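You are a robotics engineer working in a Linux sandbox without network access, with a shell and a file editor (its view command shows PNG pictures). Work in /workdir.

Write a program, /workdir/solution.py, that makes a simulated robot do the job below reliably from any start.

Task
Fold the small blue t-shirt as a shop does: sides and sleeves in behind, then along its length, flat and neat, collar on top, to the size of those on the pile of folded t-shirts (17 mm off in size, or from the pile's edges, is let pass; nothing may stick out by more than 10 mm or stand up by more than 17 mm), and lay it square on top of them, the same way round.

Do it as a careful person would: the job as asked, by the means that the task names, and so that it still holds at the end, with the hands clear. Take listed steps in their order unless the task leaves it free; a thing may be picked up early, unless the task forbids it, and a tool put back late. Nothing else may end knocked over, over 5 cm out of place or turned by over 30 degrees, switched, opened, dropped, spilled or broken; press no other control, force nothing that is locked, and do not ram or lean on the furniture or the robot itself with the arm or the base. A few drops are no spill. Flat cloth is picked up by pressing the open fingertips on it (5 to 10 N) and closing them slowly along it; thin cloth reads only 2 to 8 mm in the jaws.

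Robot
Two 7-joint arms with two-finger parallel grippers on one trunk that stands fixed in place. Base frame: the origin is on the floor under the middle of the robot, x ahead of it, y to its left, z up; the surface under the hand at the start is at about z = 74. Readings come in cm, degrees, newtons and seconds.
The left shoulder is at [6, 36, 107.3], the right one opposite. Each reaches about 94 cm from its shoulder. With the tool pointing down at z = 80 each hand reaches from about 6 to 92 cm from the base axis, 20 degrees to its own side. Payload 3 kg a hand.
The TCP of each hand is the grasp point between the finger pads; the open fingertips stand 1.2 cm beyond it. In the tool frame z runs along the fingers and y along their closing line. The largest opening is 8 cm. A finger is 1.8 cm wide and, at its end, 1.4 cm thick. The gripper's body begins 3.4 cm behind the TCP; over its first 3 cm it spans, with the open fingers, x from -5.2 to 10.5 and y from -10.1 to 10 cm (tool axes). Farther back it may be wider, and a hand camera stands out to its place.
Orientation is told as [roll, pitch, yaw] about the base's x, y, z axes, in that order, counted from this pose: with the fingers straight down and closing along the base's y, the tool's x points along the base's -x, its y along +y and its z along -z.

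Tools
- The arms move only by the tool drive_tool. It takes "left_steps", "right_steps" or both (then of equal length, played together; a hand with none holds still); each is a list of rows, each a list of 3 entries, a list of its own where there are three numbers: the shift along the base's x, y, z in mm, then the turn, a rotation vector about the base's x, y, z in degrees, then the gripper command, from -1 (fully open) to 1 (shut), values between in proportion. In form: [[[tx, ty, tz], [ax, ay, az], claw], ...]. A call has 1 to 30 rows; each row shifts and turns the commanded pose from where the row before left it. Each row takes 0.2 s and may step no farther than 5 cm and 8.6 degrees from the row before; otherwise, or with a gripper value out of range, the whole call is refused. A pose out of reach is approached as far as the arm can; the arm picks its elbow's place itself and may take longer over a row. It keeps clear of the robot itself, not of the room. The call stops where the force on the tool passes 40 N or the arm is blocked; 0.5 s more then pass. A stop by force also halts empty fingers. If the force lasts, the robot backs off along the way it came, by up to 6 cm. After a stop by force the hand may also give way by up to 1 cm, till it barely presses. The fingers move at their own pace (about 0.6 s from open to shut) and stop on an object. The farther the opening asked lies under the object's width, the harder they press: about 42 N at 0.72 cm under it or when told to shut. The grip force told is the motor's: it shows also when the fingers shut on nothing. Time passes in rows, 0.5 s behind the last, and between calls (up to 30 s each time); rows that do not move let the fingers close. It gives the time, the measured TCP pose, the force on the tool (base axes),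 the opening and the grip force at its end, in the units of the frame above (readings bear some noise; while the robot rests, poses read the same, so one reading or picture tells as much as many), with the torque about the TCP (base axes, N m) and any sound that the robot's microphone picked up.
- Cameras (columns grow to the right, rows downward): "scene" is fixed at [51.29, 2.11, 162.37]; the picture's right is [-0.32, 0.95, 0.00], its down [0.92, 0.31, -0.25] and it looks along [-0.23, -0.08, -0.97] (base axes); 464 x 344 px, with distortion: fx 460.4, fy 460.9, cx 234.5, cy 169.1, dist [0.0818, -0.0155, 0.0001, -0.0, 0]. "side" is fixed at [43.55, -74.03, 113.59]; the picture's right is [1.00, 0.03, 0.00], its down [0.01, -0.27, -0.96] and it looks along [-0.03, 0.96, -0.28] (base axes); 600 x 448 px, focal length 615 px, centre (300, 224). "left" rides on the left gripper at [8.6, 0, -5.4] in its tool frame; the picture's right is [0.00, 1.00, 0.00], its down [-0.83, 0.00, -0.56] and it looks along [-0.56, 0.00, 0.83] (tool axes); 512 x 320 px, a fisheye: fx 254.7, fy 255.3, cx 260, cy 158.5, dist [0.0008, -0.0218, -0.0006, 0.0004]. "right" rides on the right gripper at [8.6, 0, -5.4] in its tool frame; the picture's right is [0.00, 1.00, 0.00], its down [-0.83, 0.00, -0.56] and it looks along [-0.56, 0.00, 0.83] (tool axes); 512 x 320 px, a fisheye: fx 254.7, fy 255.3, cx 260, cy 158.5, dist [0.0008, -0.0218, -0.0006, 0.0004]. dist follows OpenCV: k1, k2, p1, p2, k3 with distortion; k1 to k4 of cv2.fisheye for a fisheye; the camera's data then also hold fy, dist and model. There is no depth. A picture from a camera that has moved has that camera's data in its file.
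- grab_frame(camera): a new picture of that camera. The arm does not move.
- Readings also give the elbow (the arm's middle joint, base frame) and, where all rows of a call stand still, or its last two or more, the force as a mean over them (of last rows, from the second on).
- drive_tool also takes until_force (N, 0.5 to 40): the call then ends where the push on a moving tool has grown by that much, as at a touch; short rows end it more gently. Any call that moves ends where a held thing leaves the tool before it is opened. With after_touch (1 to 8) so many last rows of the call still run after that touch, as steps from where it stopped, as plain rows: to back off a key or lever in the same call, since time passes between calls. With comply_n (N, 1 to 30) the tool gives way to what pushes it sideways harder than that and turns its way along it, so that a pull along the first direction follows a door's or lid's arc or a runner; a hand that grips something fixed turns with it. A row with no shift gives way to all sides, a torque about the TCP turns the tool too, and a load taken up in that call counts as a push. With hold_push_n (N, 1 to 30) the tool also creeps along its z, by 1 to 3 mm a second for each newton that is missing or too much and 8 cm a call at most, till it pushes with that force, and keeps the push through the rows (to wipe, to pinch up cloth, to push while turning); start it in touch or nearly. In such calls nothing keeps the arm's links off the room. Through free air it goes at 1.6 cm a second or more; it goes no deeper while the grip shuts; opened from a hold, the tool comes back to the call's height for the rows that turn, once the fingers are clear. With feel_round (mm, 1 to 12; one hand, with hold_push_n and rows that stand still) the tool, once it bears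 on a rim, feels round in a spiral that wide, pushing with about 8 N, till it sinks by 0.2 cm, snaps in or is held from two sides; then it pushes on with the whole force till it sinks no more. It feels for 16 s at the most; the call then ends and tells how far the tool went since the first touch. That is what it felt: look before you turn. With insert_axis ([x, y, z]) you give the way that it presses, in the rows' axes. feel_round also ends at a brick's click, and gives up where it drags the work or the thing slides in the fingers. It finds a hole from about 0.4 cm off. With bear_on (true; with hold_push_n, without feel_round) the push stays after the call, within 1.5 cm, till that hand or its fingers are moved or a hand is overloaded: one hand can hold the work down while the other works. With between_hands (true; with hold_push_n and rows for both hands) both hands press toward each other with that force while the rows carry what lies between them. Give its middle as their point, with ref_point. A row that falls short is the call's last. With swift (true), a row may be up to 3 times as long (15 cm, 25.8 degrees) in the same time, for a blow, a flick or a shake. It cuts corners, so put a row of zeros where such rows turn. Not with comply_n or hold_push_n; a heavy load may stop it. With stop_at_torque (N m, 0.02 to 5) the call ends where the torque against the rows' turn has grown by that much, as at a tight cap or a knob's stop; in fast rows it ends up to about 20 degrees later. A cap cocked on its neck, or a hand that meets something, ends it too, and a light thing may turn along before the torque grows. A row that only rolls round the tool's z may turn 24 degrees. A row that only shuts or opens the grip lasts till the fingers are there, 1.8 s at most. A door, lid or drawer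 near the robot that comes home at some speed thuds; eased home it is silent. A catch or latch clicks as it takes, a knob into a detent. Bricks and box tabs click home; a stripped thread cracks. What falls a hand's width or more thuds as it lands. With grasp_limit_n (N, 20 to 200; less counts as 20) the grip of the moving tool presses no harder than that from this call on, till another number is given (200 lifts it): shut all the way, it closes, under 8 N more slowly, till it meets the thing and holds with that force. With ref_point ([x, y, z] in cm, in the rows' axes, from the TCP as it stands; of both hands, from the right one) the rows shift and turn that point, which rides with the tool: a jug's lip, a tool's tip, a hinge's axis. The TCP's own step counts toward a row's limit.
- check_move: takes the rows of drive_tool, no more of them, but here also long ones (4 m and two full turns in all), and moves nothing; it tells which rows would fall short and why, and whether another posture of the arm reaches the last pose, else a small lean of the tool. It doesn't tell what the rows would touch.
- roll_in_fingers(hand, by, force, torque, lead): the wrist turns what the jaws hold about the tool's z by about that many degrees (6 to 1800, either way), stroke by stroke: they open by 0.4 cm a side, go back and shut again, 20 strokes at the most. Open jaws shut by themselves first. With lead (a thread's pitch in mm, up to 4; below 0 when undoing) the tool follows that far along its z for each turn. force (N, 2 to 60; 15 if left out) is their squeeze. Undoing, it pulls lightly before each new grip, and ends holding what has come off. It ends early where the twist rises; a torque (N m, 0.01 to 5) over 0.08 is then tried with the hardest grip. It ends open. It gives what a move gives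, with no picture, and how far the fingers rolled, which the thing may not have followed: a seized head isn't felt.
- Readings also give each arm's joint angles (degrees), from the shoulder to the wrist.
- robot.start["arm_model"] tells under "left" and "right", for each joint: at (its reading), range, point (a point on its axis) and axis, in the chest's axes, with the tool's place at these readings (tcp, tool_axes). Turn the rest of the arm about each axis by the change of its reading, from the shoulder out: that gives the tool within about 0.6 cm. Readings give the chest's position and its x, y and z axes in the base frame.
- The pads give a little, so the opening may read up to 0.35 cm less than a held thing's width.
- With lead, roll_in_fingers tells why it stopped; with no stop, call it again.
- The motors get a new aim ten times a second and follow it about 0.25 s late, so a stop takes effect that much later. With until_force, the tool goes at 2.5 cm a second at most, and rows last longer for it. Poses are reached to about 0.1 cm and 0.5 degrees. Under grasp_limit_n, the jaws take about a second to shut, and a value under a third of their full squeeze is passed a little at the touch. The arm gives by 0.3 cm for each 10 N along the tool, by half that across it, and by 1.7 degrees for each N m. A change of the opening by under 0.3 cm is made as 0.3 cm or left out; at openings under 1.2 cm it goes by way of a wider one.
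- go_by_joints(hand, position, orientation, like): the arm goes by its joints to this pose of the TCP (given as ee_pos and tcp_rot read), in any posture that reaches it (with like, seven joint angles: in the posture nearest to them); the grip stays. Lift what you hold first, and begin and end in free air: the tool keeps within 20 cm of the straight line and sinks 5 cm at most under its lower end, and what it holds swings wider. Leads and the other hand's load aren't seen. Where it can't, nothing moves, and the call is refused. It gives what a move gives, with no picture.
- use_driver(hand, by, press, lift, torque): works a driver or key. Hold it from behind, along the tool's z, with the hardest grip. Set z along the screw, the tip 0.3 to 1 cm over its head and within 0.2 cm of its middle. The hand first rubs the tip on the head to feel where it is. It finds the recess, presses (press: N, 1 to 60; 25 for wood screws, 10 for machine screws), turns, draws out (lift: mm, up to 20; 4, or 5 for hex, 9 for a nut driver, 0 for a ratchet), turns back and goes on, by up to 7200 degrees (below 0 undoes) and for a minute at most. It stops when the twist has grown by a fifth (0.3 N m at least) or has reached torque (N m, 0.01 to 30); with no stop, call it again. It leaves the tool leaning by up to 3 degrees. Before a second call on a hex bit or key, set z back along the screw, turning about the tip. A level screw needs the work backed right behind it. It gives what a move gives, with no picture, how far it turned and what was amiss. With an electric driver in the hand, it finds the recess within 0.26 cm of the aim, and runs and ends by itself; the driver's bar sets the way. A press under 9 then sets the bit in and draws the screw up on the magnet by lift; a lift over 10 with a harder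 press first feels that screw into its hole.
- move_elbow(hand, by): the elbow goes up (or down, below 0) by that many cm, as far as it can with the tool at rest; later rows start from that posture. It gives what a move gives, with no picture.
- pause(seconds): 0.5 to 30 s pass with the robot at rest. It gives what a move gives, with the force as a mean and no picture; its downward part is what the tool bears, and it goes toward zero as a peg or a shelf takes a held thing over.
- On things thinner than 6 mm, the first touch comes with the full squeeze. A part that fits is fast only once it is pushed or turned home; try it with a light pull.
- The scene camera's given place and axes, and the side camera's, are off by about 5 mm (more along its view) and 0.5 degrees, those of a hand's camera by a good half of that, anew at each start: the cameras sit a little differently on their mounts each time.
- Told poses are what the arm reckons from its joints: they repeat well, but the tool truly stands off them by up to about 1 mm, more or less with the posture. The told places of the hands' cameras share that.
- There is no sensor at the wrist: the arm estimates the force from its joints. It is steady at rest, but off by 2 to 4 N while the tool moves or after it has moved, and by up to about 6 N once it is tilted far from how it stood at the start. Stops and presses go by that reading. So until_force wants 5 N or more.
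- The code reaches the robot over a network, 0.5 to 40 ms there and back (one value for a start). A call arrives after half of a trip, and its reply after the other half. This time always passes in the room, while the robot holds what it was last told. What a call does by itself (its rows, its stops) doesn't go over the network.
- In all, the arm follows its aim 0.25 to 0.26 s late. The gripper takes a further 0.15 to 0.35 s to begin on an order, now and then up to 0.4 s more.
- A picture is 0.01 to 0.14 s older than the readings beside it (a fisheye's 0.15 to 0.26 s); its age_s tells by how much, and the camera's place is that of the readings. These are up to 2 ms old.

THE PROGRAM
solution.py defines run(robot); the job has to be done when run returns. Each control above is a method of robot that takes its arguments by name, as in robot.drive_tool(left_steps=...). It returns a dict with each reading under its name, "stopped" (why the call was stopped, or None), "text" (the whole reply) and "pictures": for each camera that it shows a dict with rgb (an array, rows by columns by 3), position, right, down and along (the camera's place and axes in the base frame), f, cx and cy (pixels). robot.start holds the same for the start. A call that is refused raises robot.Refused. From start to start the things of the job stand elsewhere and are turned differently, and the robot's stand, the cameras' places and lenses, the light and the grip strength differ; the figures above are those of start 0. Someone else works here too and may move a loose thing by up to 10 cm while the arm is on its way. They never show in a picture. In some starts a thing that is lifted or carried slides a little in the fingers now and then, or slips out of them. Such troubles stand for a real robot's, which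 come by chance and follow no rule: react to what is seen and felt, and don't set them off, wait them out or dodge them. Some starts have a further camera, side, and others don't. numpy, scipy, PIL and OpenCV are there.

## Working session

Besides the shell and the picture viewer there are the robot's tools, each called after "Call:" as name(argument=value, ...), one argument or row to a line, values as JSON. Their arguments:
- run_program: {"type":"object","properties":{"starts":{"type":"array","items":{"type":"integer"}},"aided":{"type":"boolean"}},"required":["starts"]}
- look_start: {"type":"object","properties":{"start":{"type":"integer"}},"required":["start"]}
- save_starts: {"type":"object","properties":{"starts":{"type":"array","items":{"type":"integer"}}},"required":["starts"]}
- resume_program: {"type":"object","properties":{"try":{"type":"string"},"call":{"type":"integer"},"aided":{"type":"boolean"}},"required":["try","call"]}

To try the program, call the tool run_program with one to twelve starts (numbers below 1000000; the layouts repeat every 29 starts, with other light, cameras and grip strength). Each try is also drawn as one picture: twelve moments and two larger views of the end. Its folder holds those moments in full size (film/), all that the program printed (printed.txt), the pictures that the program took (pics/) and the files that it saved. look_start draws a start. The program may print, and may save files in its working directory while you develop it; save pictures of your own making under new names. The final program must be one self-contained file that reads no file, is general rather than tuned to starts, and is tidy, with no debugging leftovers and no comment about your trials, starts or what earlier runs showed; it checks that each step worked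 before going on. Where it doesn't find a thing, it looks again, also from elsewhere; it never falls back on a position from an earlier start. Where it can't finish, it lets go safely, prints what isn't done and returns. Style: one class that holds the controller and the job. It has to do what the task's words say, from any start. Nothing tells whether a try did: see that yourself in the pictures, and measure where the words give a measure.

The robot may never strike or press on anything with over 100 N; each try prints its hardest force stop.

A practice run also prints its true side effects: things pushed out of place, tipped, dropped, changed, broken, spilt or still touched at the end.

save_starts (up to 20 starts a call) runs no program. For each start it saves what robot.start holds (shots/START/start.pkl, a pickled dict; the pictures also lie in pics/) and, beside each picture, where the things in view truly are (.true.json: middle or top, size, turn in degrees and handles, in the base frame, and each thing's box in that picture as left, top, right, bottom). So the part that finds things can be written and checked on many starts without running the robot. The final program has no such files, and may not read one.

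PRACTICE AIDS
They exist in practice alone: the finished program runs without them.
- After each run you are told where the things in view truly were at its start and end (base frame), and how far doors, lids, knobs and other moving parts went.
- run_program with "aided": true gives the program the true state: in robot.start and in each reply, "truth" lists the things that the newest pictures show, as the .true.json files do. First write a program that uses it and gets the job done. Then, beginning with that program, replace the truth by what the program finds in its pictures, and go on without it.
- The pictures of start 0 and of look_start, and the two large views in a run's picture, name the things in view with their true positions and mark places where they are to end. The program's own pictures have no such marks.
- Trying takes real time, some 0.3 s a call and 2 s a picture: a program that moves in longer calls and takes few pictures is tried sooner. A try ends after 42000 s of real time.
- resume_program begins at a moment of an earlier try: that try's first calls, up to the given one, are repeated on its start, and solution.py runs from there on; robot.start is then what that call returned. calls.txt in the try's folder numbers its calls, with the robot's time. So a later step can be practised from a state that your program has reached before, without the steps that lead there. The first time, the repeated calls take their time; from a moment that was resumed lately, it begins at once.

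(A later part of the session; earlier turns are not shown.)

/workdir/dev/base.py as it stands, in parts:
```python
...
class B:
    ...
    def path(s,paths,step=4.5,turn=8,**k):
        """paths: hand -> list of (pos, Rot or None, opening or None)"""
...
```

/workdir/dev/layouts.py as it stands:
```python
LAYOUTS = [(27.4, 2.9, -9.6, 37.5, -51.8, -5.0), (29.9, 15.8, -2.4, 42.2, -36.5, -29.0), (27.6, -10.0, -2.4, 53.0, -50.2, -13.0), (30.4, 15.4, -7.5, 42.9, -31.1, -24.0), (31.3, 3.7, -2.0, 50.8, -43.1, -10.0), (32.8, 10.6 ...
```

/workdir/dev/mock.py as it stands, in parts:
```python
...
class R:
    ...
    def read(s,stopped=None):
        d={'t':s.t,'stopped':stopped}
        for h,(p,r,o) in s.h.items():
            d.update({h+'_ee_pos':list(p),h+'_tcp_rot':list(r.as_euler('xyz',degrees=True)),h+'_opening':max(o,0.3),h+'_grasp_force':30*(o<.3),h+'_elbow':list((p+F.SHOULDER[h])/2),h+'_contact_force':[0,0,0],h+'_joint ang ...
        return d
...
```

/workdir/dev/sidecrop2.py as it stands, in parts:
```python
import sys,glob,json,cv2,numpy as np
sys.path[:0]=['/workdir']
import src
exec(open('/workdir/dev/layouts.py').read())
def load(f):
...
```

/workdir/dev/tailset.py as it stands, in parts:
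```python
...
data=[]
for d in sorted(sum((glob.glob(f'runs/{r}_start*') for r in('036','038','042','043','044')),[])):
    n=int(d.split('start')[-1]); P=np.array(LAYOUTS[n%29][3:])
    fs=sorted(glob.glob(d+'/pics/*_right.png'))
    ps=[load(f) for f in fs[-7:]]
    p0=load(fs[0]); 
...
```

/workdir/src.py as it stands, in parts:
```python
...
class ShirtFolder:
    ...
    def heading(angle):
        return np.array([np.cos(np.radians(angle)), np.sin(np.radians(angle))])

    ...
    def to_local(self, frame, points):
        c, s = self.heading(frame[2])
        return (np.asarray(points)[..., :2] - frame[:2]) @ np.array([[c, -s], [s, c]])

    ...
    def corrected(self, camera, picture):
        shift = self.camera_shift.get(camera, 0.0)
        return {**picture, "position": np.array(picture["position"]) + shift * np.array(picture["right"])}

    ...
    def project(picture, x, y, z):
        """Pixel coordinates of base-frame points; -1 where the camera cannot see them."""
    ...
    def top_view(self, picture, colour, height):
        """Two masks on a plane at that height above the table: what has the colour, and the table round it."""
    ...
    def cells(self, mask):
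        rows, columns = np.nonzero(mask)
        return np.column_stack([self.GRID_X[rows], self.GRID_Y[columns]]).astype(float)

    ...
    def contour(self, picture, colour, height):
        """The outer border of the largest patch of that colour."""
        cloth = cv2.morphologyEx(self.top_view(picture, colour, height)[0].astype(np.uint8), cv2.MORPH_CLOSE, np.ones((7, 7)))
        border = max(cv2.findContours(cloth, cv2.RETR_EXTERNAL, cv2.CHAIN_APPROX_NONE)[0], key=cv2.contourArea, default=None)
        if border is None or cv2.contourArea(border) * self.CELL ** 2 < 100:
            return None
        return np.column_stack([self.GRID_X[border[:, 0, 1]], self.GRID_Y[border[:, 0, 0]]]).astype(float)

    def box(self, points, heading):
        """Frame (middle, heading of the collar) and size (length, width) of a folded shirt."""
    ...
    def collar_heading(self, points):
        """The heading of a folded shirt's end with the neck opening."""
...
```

View /tmp/m.png

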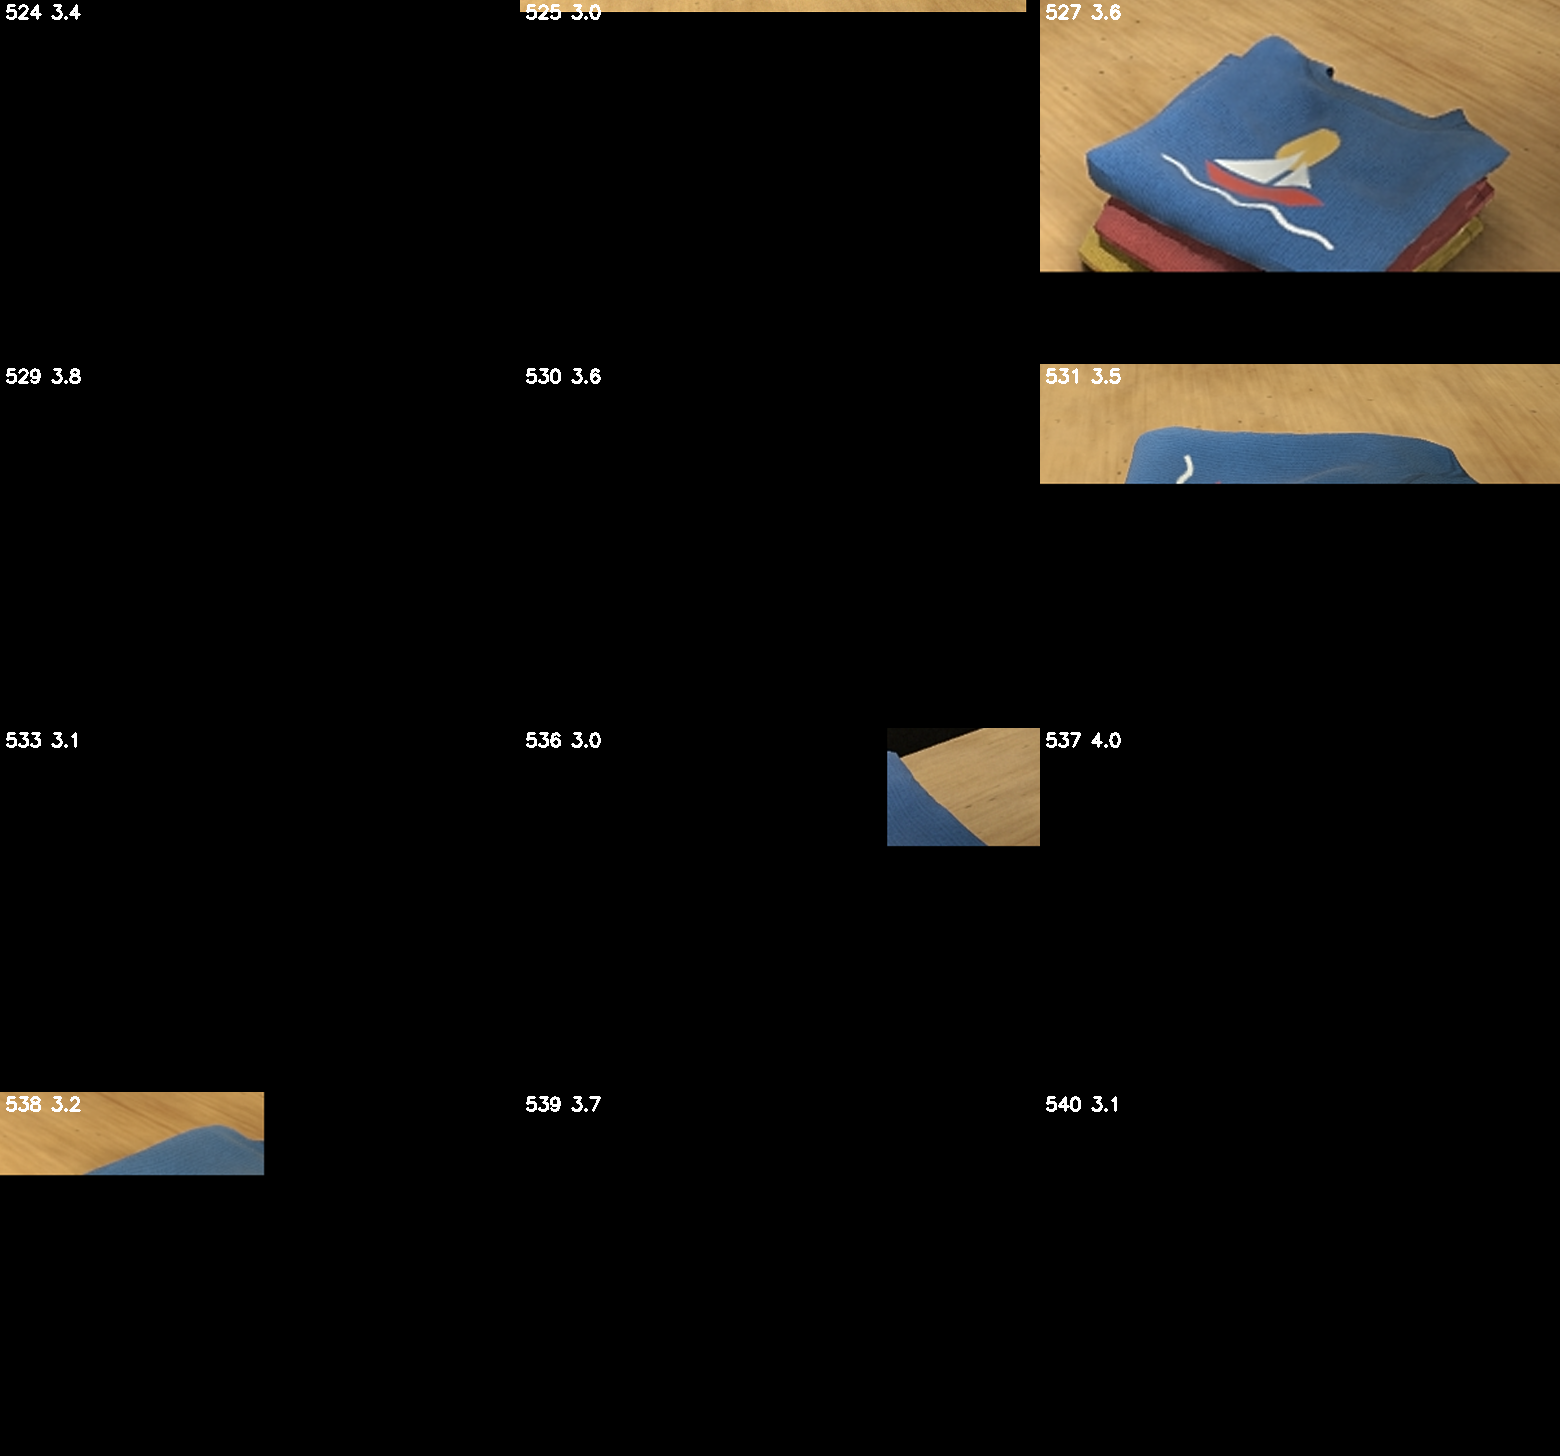

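```bash
cd /workdir && cat > dev/stages.py <<'EOF'
# the packet in each overhead right picture of a try, turned upright
import sys,glob,json,cv2,numpy as np
sys.path[:0]=['/workdir']
import src
exec(open('/workdir/dev/layouts.py').read())
F=src.ShirtFolder.__new__(src.ShirtFolder); F.table=74.0
def load(f):
    j=json.load(open(f[:-3]+'json')); return {**j,'rgb':np.ascontiguousarray(cv2.imread(f)[...,::-1])}
def crop(p,fr,z,txt,S=10):
    a,b=np.meshgrid(np.arange(15,-15,-1/S),np.arange(14,-14,-1/S),indexing='ij'); c,s=F.heading(fr[2])
    u,w=F.project(p,(fr[0]+c*a-s*b).astype('f4'),(fr[1]+s*a+c*b).astype('f4'),np.float32(z))
    im=cv2.remap(np.ascontiguousarray(p['rgb'][...,::-1]),u,w,cv2.INTER_CUBIC)
    im=np.clip(im*1.35,0,255).astype('u1')
    cv2.putText(im,txt,(3,14),0,.45,(255,255,255),1); return im
rows=[]
for d in sys.argv[1:]:
    n=int(d.split('start')[-1]); P=np.array(LAYOUTS[n%29][3:]); ims=[]
    for f in sorted(glob.glob(d+'/pics/*_right.png'))[6:]:
        p=load(f)
        if p['position'][2]<100: continue
        pts=F.contour(p,'blue',1.0)
        if pts is None: continue
        (m,sz,_)=cv2.minAreaRect(pts.astype('f4'))
        if not(16<min(sz) and max(sz)<30): continue
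        z=5.2 if np.linalg.norm(m-P[:2])<7 else 1.0
        pts=F.contour(p,'blue',z); m=cv2.minAreaRect(pts.astype('f4'))[0]
        v=np.array(m)-p['position'][:2]
        if np.linalg.norm(v)>21: continue
        fr,size=F.box(pts,F.collar_heading(pts))
        if ims and np.linalg.norm(fr-last)<.5: continue
        last=fr
        ims.append(crop(p,fr,74+z,'%d %s %.1fx%.1f h%.0f'%(n,f.split('/')[-1][:3],*size,fr[2])))
    ims=ims[:4]+ims[-1:] if len(ims)>5 else ims
    while len(ims)<5: ims.insert(-1,ims[0]*0)
    rows.append(np.hstack(ims))
cv2.imwrite('/tmp/m.png',np.vstack(rows))
EOF
rm -f /tmp/m.png; python3 dev/stages.py runs/045_start{527,530,537,529,539}
```

```text
(no output)
```

View /tmp/m.png

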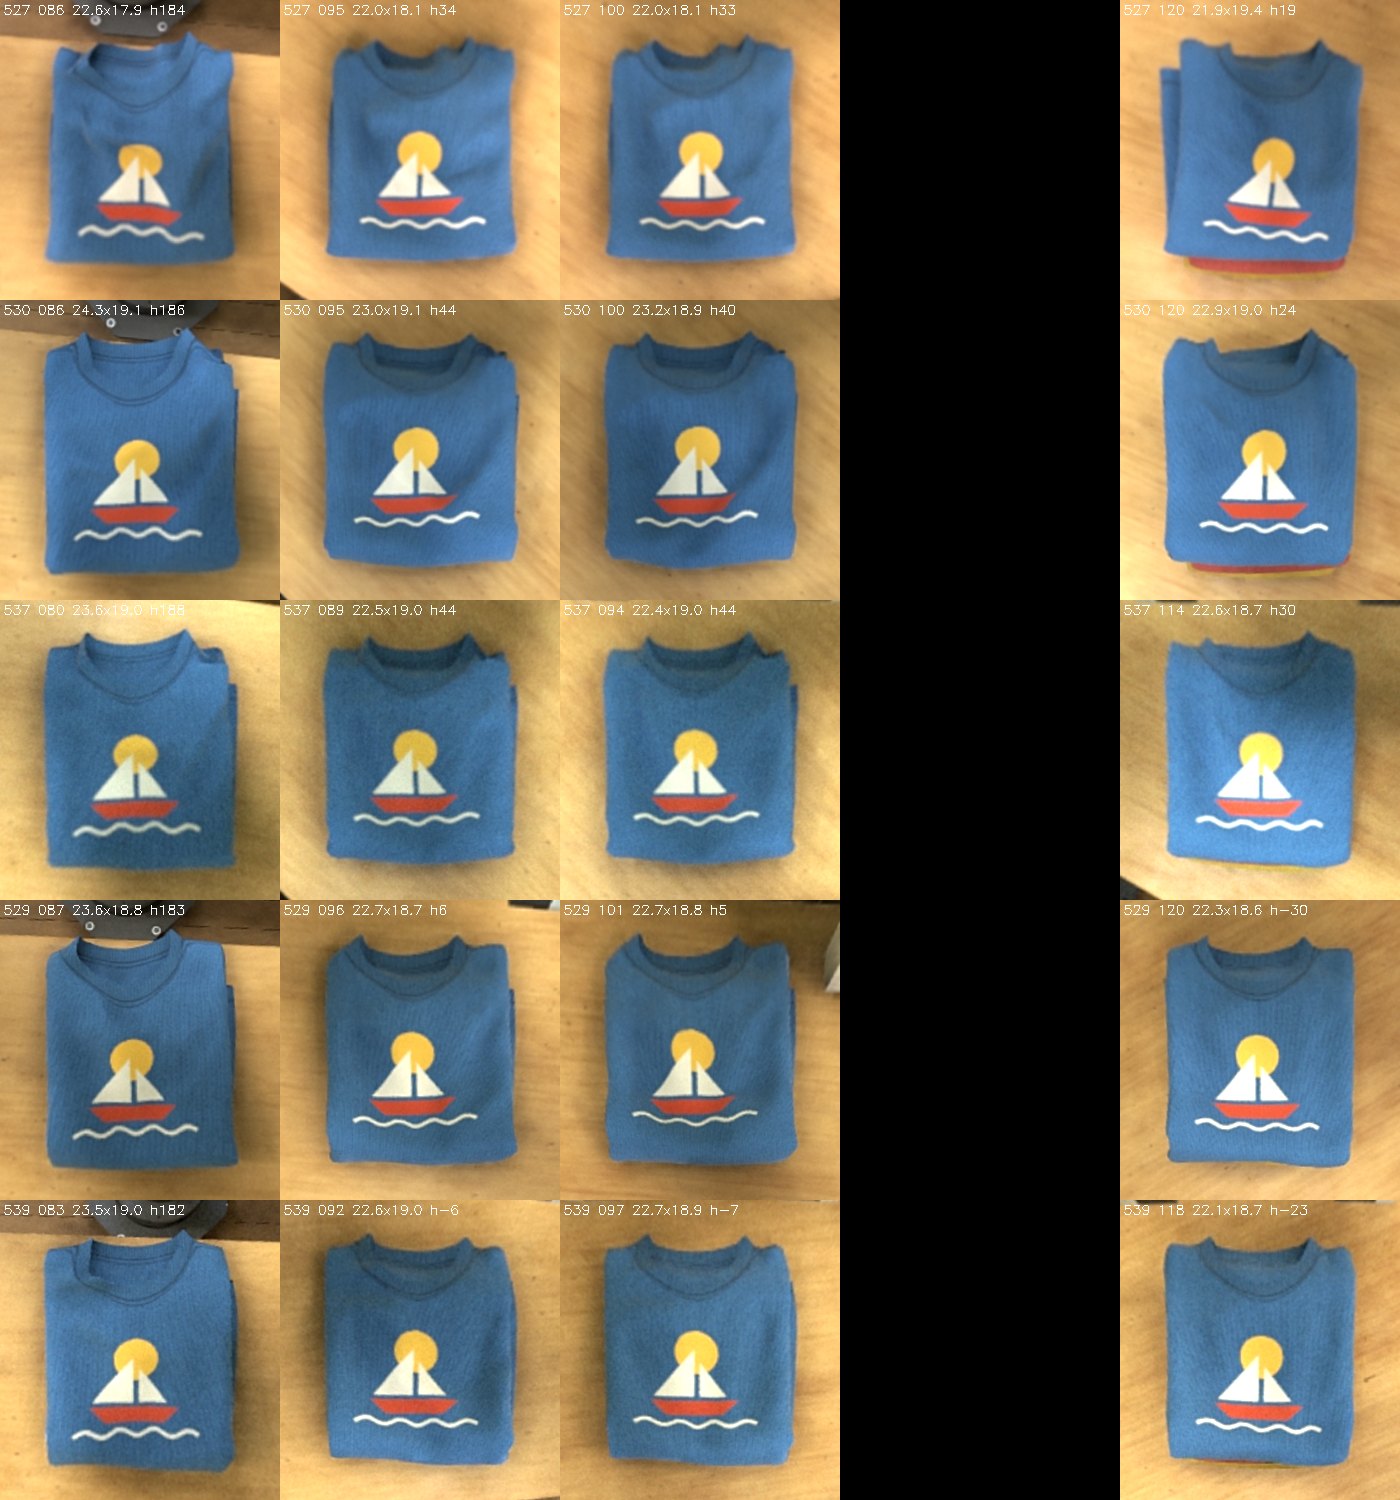

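```bash
cd /workdir && sed -i "s/('036','038','042','043','044')/('036','038','042','043','044','045')/; s|    ps=\[load(f) for f in fs\[-7:\]\]|    if '045' in d: fs=fs[:-1]\n    ps=[load(f) for f in fs[-7:]]|" dev/tailset.py && python3 dev/tailset.py | tail -12 && cat > dev/tailfit3.py <<'EOF'
import sys,pickle,cv2,itertools,numpy as np
sys.path[:0]=['/workdir','/workdir/dev']
import src
np.set_printoptions(precision=2,suppress=True,linewidth=220,floatmode='fixed',sign='+')
F=src.ShirtFolder.__new__(src.ShirtFolder); F.table=74.0
D=pickle.load(open('/tmp/tailset.pkl','rb'))
rows=[];Y=[]
for e in D:
    fr=e['P']+(0,0,40); f={}
    for k in (1,2,3):
        p=e['ps'][k-4]; g=e['T'][k-4,:2]
        pts=F.to_local(fr,F.cells(F.top_view(p,'blue',0.7)[0]))-g
        pts=pts[(np.abs(pts[:,1])<1.3*pts[:,0])&(pts[:,0]<27)]
        r=pts@F.heading(15); m=np.percentile(r,99.7)
        f[f'tail{k}']=g[1]+pts[r>m-1.2,1].mean(); f[f'end{k}']=m+g[0]*.966; f[f'g{k}']=g[1]
    f['gx']=e['T'][-1,0]; f['ph']=e['P'][2]/20; f['span']=np.linalg.norm(e['P'][:2]-(6,-36))/10
    f['len']=e['size'][0]; f['wid']=e['size'][1]; f['v10']=e['d'][5:8] in('036','038')
    q=e['q']; c=F.to_local(e['P'],e['fr'])
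    rows.append(f); Y.append([c@F.heading(40),c[0],c[1],-np.percentile(q[:,0],1)-11.35,q[:,0].max()-11.35])
YY=np.array(Y); names=list(rows[0]); X=np.array([[r[n] for n in names] for r in rows],float)
for j,t in enumerate(('diag','along','across','fold','collar')):
    Y=YY[:,j]; print(t,'mean %.2f std %.2f'%(Y.mean(),Y.std()))
    def loo(ix):
        A=np.c_[np.ones(len(Y)),X[:,ix]]; H=A@np.linalg.pinv(A); r=(Y-H@Y)/(1-np.diag(H)); return np.sqrt(np.mean(r**2)),np.linalg.lstsq(A,Y,rcond=None)[0][1:]
    for n in (1,2,3):
        res=sorted((loo(list(ix))[0],ix) for ix in itertools.combinations(range(len(names)),n))[:2]
        for s,ix in res: print('  ',n,'%.2f'%s,[names[i] for i in ix],loo(list(ix))[1])
for e,r,y in list(zip(D,rows,YY))[-36:]: print(e['n'],np.array([r['end1'],r['end2'],r['end3'],r['gx'],r['len']]),y)
EOF
python3 dev/tailfit3.py
```

```text
runs/045_start524 2 -0.3 [+20.6  +0.2 +86.2] [+13.3  +0.4 +89.5] [ +8.3  +1.0 +89.3] [ +3.3  -0.3 +89.4]
runs/045_start525 3 -1.3 [+20.0  -0.1 +86.3] [+13.5  -0.3 +89.3] [ +8.5  -0.6 +89.3] [ +3.5  -1.4 +89.3]
runs/045_start527 5 +0.6 [+20.4  +0.4 +86.3] [+14.3  +0.1 +89.6] [ +9.2  +2.3 +89.5] [ +4.3  +0.2 +89.5]
runs/045_start529 7 +0.9 [+20.6  -1.4 +86.0] [+14.1  -0.1 +89.2] [ +9.1  +2.0 +89.3] [ +4.2  -0.8 +89.2]
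runs/045_start530 8 -2.0 [+20.7  +0.6 +86.2] [+13.6  +0.2 +89.4] [ +8.6  +0.4 +89.3] [ +3.7  -0.8 +89.4]
runs/045_start531 9 -0.7 [+19.2  +0.2 +86.2] [+13.4  +0.5 +89.4] [ +8.4  +1.5 +89.3] [ +3.4  -0.3 +89.4]
runs/045_start533 11 +2.2 [+19.9  +0.3 +86.1] [+13.3  +0.4 +89.2] [ +8.3  +0.6 +89.2] [ +3.4  -0.6 +89.3]
runs/045_start536 14 -1.9 [+19.9  +0.0 +86.2] [+13.5  +0.3 +89.4] [ +8.6  +0.5 +89.3] [ +3.6  -0.9 +89.4]
runs/045_start537 15 +2.2 [+19.6  -0.2 +86.2] [+13.4  +0.4 +89.4] [ +8.4  -1.2 +89.4] [ +3.5  -1.5 +89.4]
runs/045_start538 16 +1.2 [+19.6  +0.4 +86.3] [+13.3  +0.9 +89.4] [ +8.3  +0.7 +89.4] [ +3.4  -0.2 +89.4]
runs/045_start539 17 -0.3 [+20.3  +0.1 +86.2] [+13.4  +0.3 +89.4] [ +8.5  -0.3 +89.4] [ +3.5  -1.0 +89.3]
runs/045_start540 18 +1.6 [+19.7  -0.2 +86.1] [+12.8  +0.5 +89.3] [ +7.9  -0.4 +89.3] [ +2.8  -0.9 +89.3]
diag mean 0.00 std 0.55
   1 0.50 ['end1'] [+0.40]
   1 0.51 ['ph'] [+0.25]
   2 0.44 ['end3', 'gx'] [+0.47 +0.73]
   2 0.45 ['gx', 'len'] [+1.08 +0.69]
   3 0.41 ['end3', 'gx', 'len'] [+0.34 +1.05 +0.45]
   3 0.41 ['end3', 'gx', 'span'] [+0.44 +0.76 +0.21]
along mean 0.04 std 0.55
   1 0.53 ['end1'] [+0.35]
   1 0.53 ['tail3'] [-0.36]
   2 0.46 ['end3', 'gx'] [+0.43 +0.72]
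   2 0.46 ['gx', 'wid'] [+0.88 +0.61]
   3 0.43 ['tail3', 'end3', 'gx'] [-0.30 +0.42 +0.66]
   3 0.44 ['end3', 'gx', 'len'] [+0.31 +1.03 +0.45]
across mean -0.04 std 0.43
   1 0.41 ['ph'] [+0.19]
   1 0.42 ['end1'] [+0.20]
   2 0.39 ['tail2', 'ph'] [+0.20 +0.22]
   2 0.39 ['tail3', 'ph'] [+0.22 +0.21]
   3 0.38 ['tail1', 'g2', 'ph'] [+0.20 +0.15 +0.23]
   3 0.38 ['end1', 'tail3', 'ph'] [+0.15 +0.22 +0.19]
fold mean -0.03 std 0.61
   1 0.48 ['gx'] [-0.91]
   1 0.57 ['g1'] [+0.72]
   2 0.45 ['end2', 'gx'] [-0.29 -1.09]
   2 0.45 ['end3', 'gx'] [-0.32 -1.07]
   3 0.43 ['end2', 'tail3', 'gx'] [-0.28 +0.25 -1.04]
   3 0.43 ['tail3', 'end3', 'gx'] [+0.25 -0.31 -1.02]
collar mean -0.02 std 0.61
   1 0.56 ['len'] [+0.56]
   1 0.56 ['end3'] [+0.44]
   2 0.46 ['gx', 'len'] [+1.01 +1.11]
   2 0.53 ['tail3', 'span'] [-0.46 +0.45]
   3 0.44 ['g2', 'gx', 'len'] [-0.13 +1.06 +1.11]
   3 0.44 ['end3', 'gx', 'len'] [+0.25 +0.99 +0.94]
465 [+27.81 +23.98 +21.44  +4.09 +21.49] [-1.21 -0.64 -1.13 +0.46 -1.18]
467 [+29.06 +25.94 +23.33  +3.14 +22.70] [-1.06 -0.51 -1.05 +0.65 -0.21]
472 [+28.64 +25.02 +22.47  +4.13 +22.00] [+0.86 +0.69 +0.52 -0.75 +0.33]
473 [+28.29 +25.07 +22.38  +3.75 +22.89] [+0.28 +0.43 -0.08 -0.34 +0.68]
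474 [+29.19 +25.06 +22.87  +4.41 +22.02] [+0.20 +0.30 -0.05 -0.64 -0.04]
482 [+28.09 +24.52 +22.13  +4.02 +22.00] [+0.09 +0.76 -0.77 -0.55 +0.51]
483 [+28.10 +24.41 +22.17  +4.23 +22.12] [-0.15 +0.47 -0.79 -0.61 +0.41]
486 [+27.92 +24.25 +22.04  +4.28 +21.94] [+0.27 +0.52 -0.19 -0.62 +0.18]
487 [+28.81 +25.22 +22.61  +4.04 +22.15] [-0.54 -0.43 -0.33 +0.20 -0.73]
490 [+28.42 +24.87 +22.26  +3.90 +23.20] [-0.16 -0.31 +0.11 +0.56 +0.42]
491 [+29.04 +25.09 +22.52  +4.07 +22.63] [+0.40 +0.47 +0.06 -0.54 +0.88]
492 [+29.00 +25.50 +23.00  +3.95 +22.50] [+0.10 +0.25 -0.14 -0.31 +0.08]
493 [+28.69 +25.16 +22.13  +3.79 +22.23] [+0.15 -0.13 +0.39 +0.05 -0.24]
494 [+29.08 +25.91 +23.42  +4.45 +21.93] [+0.62 +0.83 -0.01 -0.99 +0.52]
496 [+28.78 +25.32 +22.85  +3.68 +22.37] [-0.90 -0.26 -1.09 +0.54 -0.42]
497 [+29.28 +25.96 +23.43  +3.26 +23.65] [+0.33 +0.55 -0.14 +0.04 +1.05]
499 [+28.66 +24.99 +22.61  +4.43 +22.53] [+0.69 +0.65 +0.31 -0.67 +0.52]
503 [+28.84 +25.43 +22.49  +4.12 +21.72] [-0.11 -0.25 +0.12 -0.03 -0.84]
505 [+28.30 +24.98 +22.57  +4.03 +22.50] [+0.27 +0.54 -0.22 -0.51 +0.58]
506 [+29.36 +25.40 +22.74  +4.24 +21.79] [+0.14 -0.34 +0.62 -0.06 -0.88]
513 [+29.67 +25.87 +23.35  +4.75 +22.17] [+0.90 +1.07 +0.12 -1.21 +0.79]
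514 [+29.09 +25.70 +23.29  +4.19 +22.33] [+0.26 +0.31 +0.03 -0.44 +0.34]
517 [+28.34 +24.54 +22.31  +3.97 +22.17] [-0.20 -0.39 +0.15 +0.33 -0.45]
520 [+28.90 +25.61 +23.06  +3.89 +22.66] [+0.21 +0.41 -0.17 -0.30 +0.45]
524 [+28.85 +26.27 +23.40  +3.33 +23.04] [+0.18 +0.43 -0.23 +0.03 +0.57]
525 [+29.48 +25.89 +23.44  +3.48 +22.88] [-0.25 +0.33 -0.78 +0.14 +0.31]
527 [+28.84 +24.81 +22.50  +4.30 +21.86] [+1.22 +1.47 +0.14 -1.90 +1.06]
529 [+28.99 +25.17 +23.02  +4.21 +22.32] [-0.08 -0.23 +0.14 +0.34 -0.51]
530 [+30.69 +27.30 +24.85  +3.73 +22.89] [+1.33 +1.17 +0.67 -0.93 +1.31]
531 [+28.98 +25.46 +23.21  +3.42 +22.88] [-0.27 -0.07 -0.34 +0.26 -0.03]
533 [+28.48 +24.85 +22.32  +3.36 +22.99] [-0.10 -0.24 +0.13 +0.70 +0.17]
536 [+28.14 +24.52 +21.95  +3.65 +22.32] [-0.65 -0.25 -0.71 +0.21 -0.42]
537 [+28.85 +25.58 +22.96  +3.47 +22.56] [+0.24 -0.00 +0.37 +0.03 +0.27]
538 [+29.20 +25.61 +23.15  +3.38 +23.11] [+0.06 -0.16 +0.28 +0.51 +0.14]
539 [+28.93 +25.89 +23.44  +3.47 +22.10] [+0.12 +0.08 +0.09 +0.04 -0.28]
540 [+27.35 +24.75 +22.45  +2.85 +23.39] [-0.38 -0.35 -0.18 +0.80 -0.08]
```

```bash
cd /workdir && grep -l -i "pat" runs/0{12,14,15,17,18}*/log.txt 2>/dev/null; for d in runs/017_start{89,75,77,85,58}; do echo $d; head -1 $d/log.txt; grep -n -i -E "Tblue|^pat|lies_on" $d/log.txt | tail -7 | sed -E 's/\[\[.*\]\] \[.*\] top/ top/; s/(top [0-9.]+).*/\1/' ; done; echo; grep -v "^    J" runs/035_start298/log.txt | tail -45 | cut -c1-170 | sed -E 's/\[\[.*\]\] \[.*\] top/ top/'
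```

```text
runs/012_start30/log.txt
runs/012_start48/log.txt
runs/012_start60/log.txt
runs/012_start71/log.txt
runs/017_start111/log.txt
runs/017_start69/log.txt
runs/017_start89/log.txt
runs/017_start93/log.txt
runs/017_start94/log.txt
runs/017_start89
{'PATS': (-4, 0, 4)}
153:  Tblue [42.8 -7.3 75.2]  top 77.0
163:  Tblue [ 79.7 -32.7  75.2]  top 77.0
170:  Tblue [ 79.7 -32.7  75.2]  top 77.0
178:  Tblue [ 79.7 -32.7  75.2]  top 77.0
194:  Tblue [ 51.7 -50.7  79.3]  top 81.2
198:lies_on_pile True
206:  Tblue [ 51.7 -50.6  79.2]  top 81.1
runs/017_start75
{'LIMIT': 35}
138:  Tblue [37.9 -3.5 75.4]  top 77.7
153:  Tblue [41.  -4.5 75.3]  top 77.4
163:  Tblue [ 75.7 -39.9  75.3]  top 77.3
170:  Tblue [ 75.7 -39.9  75.3]  top 77.3
181:  Tblue [ 75.7 -39.9  75.3]  top 77.3
197:  Tblue [ 44.5 -49.4  79.4]  top 81.4
201:lies_on_pile True
runs/017_start77
{}
134:  Tblue [43.3  5.  75.1]  top 77.2
149:  Tblue [52.8  4.9 75.1]  top 77.1
159:  Tblue [ 83.7 -13.   75.1]  top 77.1
166:  Tblue [ 83.7 -13.   75.1]  top 77.1
174:  Tblue [ 83.7 -13.   75.1]  top 77.1
190:  Tblue [ 60.2 -38.2  79.3]  top 81.3
194:lies_on_pile True
runs/017_start85
{}
148:  Tblue [43.3  4.9 75.2]  top 77.5
163:  Tblue [49.8  4.2 75.1]  top 77.2
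173:  Tblue [ 84.7 -11.3  75.1]  top 77.2
180:  Tblue [ 84.7 -11.3  75.1]  top 77.2
188:  Tblue [ 84.7 -11.3  75.1]  top 77.2
204:  Tblue [ 59.4 -35.2  79.2]  top 81.3
208:lies_on_pile True
runs/017_start58
{'LIMIT': 35}
134:  Tblue [37.1  0.9 75.3]  top 77.7
149:  Tblue [40.   0.7 75.2]  top 77.7
162:  Tblue [ 63.4 -32.3  75.2]  top 77.7
169:  Tblue [ 63.4 -32.3  75.2]  top 77.7
177:  Tblue [ 63.4 -32.3  75.2]  top 77.7
193:  Tblue [ 35.2 -51.9  79.3]  top 81.3
197:lies_on_pile True

  t=174.2  |r [49.34, -50.04, 87.59] err[-0.12  0.21 -0.07] F[-0.4, -0.5, -2.1] o3.01 g0
lay_on_pile None
  t=176.5  |r [51.9, -40.37, 103.89] err[-0.14  0.18 -0.06] F[-0.8, -0.6, 0.0] o4.00 g0
  look 23
  Tblue [ 53.4 -39.9  79.3]  top 81.8 [[47.6, -50.9, 79.0], [66.4,
  Tred [ 54.1 -39.   77.1] 26.0
square_up [ 54.81 -39.63  21.59] [18.09 19.44]
measure_folded blue [ 54.81 -39.63  21.59] [22.16 18.96]
lies_on_pile False
  t=179.2  |r [49.0, -50.3, 90.28] err[-0.05  0.17 -0.08] F[0.2, 1.5, 1.2] o4.30 g0
  look 24
  Tblue [ 53.4 -39.9  79.3]  top 81.8 [[47.6, -50.9, 79.0], [66.4,
  Tred [ 54.1 -39.   77.1] 26.0
corner 52 0.3 -0.06
  t=181.3  |r [49.02, -50.28, 80.08] err[-0.03  0.19  0.17] F[-1.7, 1.4, 5.8] o4.30 g0
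  t=182.9  |r [49.96, -48.6, 80.11] err[-0.09  0.02  0.2 ] F[-2.6, -4.9, 9.1] o0.55 g23
pinch [(0.55, 23.3)]
  t=184.6  |r [50.04, -48.74, 80.63] err[-0.04  0.22 -0.03] F[-2.5, 1.4, 0.4] o0.55 g22
  t=186.3  |r [49.41, -50.2, 87.53] err[-0.09  0.15 -0.13] F[-1.2, -0.2, -1.4] o2.95 g0
lay_on_pile None
  t=188.7  |r [51.97, -40.36, 103.89] err[-0.07  0.19 -0.06] F[-1.1, 0.8, 0.4] o3.85 g0
  look 25
  Tblue [ 53.4 -40.1  79.3]  top 81.8 [[47.7, -50.9, 78.8], [66.2,
  Tred [ 54.1 -39.   77.1] 26.0
square_up [ 54.67 -40.    21.38] [17.9  20.11]
measure_folded blue [ 54.75 -39.97  21.38] [22.08 19.21]
lies_on_pile False
  t=191.4  |r [48.91, -50.72, 90.3] err[-0.13  0.16 -0.06] F[-2.1, 1.6, 0.5] o4.15 g0
  look 26
  Tblue [ 53.4 -40.1  79.3]  top 81.8 [[47.7, -50.9, 78.8], [66.2,
  Tred [ 54.1 -39.   77.1] 26.0
corner 50 0.51 -0.3
  t=193.5  |r [48.91, -50.71, 80.03] err[-0.13  0.17  0.12] F[-1.4, 0.0, 7.7] o4.15 g0
  t=195.4  |r [49.85, -49.04, 80.1] err[-0.19 -0.    0.19] F[-1.8, -4.9, 9.0] o0.49 g32
pinch [(0.49, 31.5)]
  t=197.1  |r [49.99, -48.87, 80.58] err[-0.19  0.19 -0.08] F[-0.8, -1.7, 1.2] o0.49 g30
  t=198.8  |r [49.44, -50.23, 87.6] err[-0.15  0.21 -0.06] F[0.0, -1.2, -2.3] o2.98 g0
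lay_on_pile None
  t=201.8  |r [51.92, -40.29, 103.89] err[-0.12  0.26 -0.06] F[-1.3, -1.8, -1.2] o4.09 g0
  look 27
  Tblue [ 53.4 -40.1  79.3]  top 81.8 [[48.5, -51.0, 79.4], [66.1,
  Tred [ 54.1 -39.   77.1] 26.0
square_up [ 54.72 -39.95  21.33] [17.96 20.27]
measure_folded blue [ 54.76 -39.93  21.33] [21.97 19.32]
lies_on_pile False
```

```bash
cd /workdir && for d in runs/015*; do echo $d; grep -v "^    J" $d/log.txt | tail -40 | cut -c1-200; done; cat dev/x5.py | head -50
```

```text
runs/015_start82
  t=126.8  |r [57.68, -17.05, 75.99] err[0.16 0.03 0.24] F[-1.4, 0.9, 4.9] o0.58 g31
pinch [(0.58, 31.0)]
  t=130.8  |r [48.92, -49.93, 80.63] err[ 0.04 -0.01  0.03] F[-1.8, 1.9, 0.6] o0.56 g31
  t=132.9  |r [47.88, -53.68, 87.54] err[ 0.06  0.1  -0.06] F[-0.6, 0.8, 0.0] o2.96 g0
  t=135.2  |r [49.65, -40.63, 103.79] err[ 0.07  0.05 -0.04] F[-0.2, 1.6, -1.0] o3.86 g0
  look 2
  Tblue [ 50.4 -39.1  79.2] [[55.0, -31.7, 78.9], [59.7, -37.7, 79.0], [51.8, -33.6, 79.5], [55.8, -40.7, 79.5]] [ 59.8 -32.1  78.3] top 81.3 [[48.1, -52.4, 79.6], [64.3, -39.8, 79.2], [53.3, -25.3, 7
blue [ 51.31 -38.48  36.76] 22.44 19.46
  t=140.1  |r [40.23, -25.7, 80.23] err[0.05 0.03 0.03] F[-1.6, 0.8, 0.5] o7.95 g0
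prof {'name': 'small blue t-shirt', 'centre': [50.4, -39.1, 79.2], 'corners': [[48.1, -52.4, 79.6], [64.3, -39.8, 79.2], [53.3, -25.3, 79.3], [36.6, -37.6, 79.1]], 'top_z': 81.3, 'own_corners': [[55.0
  t=141.2  |r [40.29, -25.71, 88.19] err[ 0.11  0.02 -0.01] F[-1.1, 0.7, -0.3] o7.95 g0
  t=144.8  |r [45.85, -47.03, 84.32] err[0.08 0.08 0.02] F[-1.6, 1.6, 0.2] o7.95 g0
  t=146.3  |r [45.83, -47.0, 80.42] err[0.06 0.11 0.12] F[-1.2, 0.8, 1.0] o7.97 g0
  t=147.2  |r [45.86, -47.0, 83.38] err[0.09 0.11 0.08] F[0.3, 0.0, -0.7] o7.95 g0
  t=148.8  |r [44.42, -45.08, 80.43] err[0.09 0.1  0.13] F[-1.3, 0.7, 1.9] o7.95 g0
  t=149.5  |r [44.37, -45.14, 83.31] err[0.04 0.04 0.01] F[-0.9, 0.2, -1.4] o7.95 g0
  t=151.1  |r [42.97, -43.14, 80.37] err[0.07 0.12 0.07] F[-2.0, 0.0, 2.1] o7.95 g0
  t=151.8  |r [42.99, -43.24, 83.32] err[0.09 0.02 0.02] F[-1.0, -0.7, -1.1] o7.95 g0
  t=153.4  |r [41.56, -41.23, 80.38] err[0.1  0.11 0.08] F[-1.9, 0.8, 1.5] o7.95 g0
  t=154.4  |r [41.51, -41.22, 83.35] err[0.05 0.12 0.05] F[-1.3, 1.6, -0.8] o7.95 g0
  t=156.3  |r [49.59, -39.69, 103.97] err[0.02 0.09 0.14] F[0.7, 0.7, -1.2] o3.97 g0
  look 4
  Tblue [ 50.4 -39.1  79.1] [[55.0, -31.7, 78.9], [59.7, -37.7, 79.0], [51.7, -33.5, 79.5], [55.8, -40.7, 79.5]] [ 59.7 -32.1  78.3] top 81.2 [[48.1, -52.4, 79.5], [64.3, -39.8, 79.2], [53.3, -25.3, 7
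blue [ 51.25 -38.51  36.84] 22.7 19.45
  t=158.4  |r [45.81, -47.08, 84.0] err[0.09 0.07 0.1 ] F[-0.8, -0.1, -0.2] o7.95 g0
  t=159.9  |r [45.81, -47.06, 80.15] err[0.09 0.09 0.25] F[-1.8, 0.8, 6.4] o7.95 g0
  t=160.7  |r [45.76, -47.05, 82.97] err[0.04 0.1  0.07] F[-1.3, 0.5, -1.8] o7.95 g0
  t=162.2  |r [44.36, -45.1, 80.19] err[0.08 0.13 0.29] F[-3.3, 0.0, 7.2] o7.95 g0
  t=163.0  |r [44.32, -45.11, 82.87] err[ 0.04  0.12 -0.03] F[-2.1, 0.3, -1.4] o7.95 g0
  t=164.6  |r [42.97, -43.19, 80.19] err[0.13 0.12 0.29] F[-2.1, 0.7, 8.8] o7.95 g0
  t=165.3  |r [42.88, -43.26, 82.93] err[0.04 0.05 0.03] F[-1.0, -0.5, -1.3] o7.95 g0
  t=166.8  |r [41.52, -41.26, 80.07] err[0.12 0.13 0.17] F[-1.8, 0.3, 9.5] o7.95 g0
  t=167.7  |r [41.45, -41.31, 82.91] err[0.05 0.08 0.01] F[-0.7, 1.4, -1.1] o7.95 g0
  t=169.6  |r [49.54, -39.72, 103.89] err[0.03 0.09 0.06] F[-1.9, 0.9, -1.1] o3.97 g0
  look 5
  Tblue [ 50.3 -39.1  79.1] [[55.0, -31.7, 78.9], [59.7, -37.7, 79.0], [51.7, -33.5, 79.5], [55.8, -40.7, 79.5]] [ 59.7 -32.   78.3] top 81.2 [[48.1, -52.4, 79.5], [64.3, -39.8, 79.2], [53.1, -25.3, 7
blue [ 51.21 -38.55  36.9 ] 22.76 19.47
  t=173.6  |r [40.15, -25.66, 80.34] err[-0.03  0.07  0.14] F[-2.3, 0.5, 1.9] o8.00 g0
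prof {'name': 'small blue t-shirt', 'centre': [50.3, -39.1, 79.1], 'corners': [[48.1, -52.4, 79.5], [64.3, -39.8, 79.2], [53.1, -25.3, 79.1], [36.4, -37.7, 78.7]], 'top_z': 81.2, 'own_corners': [[55.0
  t=174.6  |r [40.14, -25.64, 88.29] err[-0.04  0.09  0.09] F[-0.8, 1.6, 0.1] o8.00 g0
def go(s):
    s.table, s.rise, s.length, s.width = 74.0, 4.2, 22.9, 18.95
    s.pile = np.array([51.52, -38.56, 34.76]); s.packet = np.array([60.06, -6.62, 34.45]); s.size = (22.72, 20.12); s.bare[:] = True
    s.aim['right'][3] = s.state['right_tcp_rot'][2]; s.resync('right')
    true = s.pile.copy(); s.pile[:2] += 0.9 * s.heading(s.pile[2] + 225)
    s.drag = lambda path: s.move(right=path)
    s.draw_onto_pile(); s.pile = true
    def profile(tag):
        yaw = s.pile[2] - 90
        p = s.pose(s.to_base(s.pile, (-2, 17)), 5, yaw, 8.0, 28 * s.heading(yaw))
        s.move(right=[s.changed(p, up=12), p]); s.snap(tag, 'right')
        for t in s.truth or []:
            if 'blue t' in t['name']: log(tag, t)
        s.move(right=[s.changed(p, up=8)])
    profile('prof')
    for h, along in ((0.9, -9.6), (0.5, -9.6)):
        path = []
        for across in (-3.6, -1.2, 1.2, 3.6):
            over = s.pose(s.to_base(s.packet, (along, across)), s.rise + h, s.packet[2], 8.0)
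            if not path: s.travel(right=s.changed(over, up=4)); path = [0]
            s.move(right=[s.changed(over, up=up) for up in (3, 1, 0.3, 0, 0)])
            s.move(right=[s.changed(over, up=3)])
        s.measure_packet(s.rise)
    profile('prof')
```

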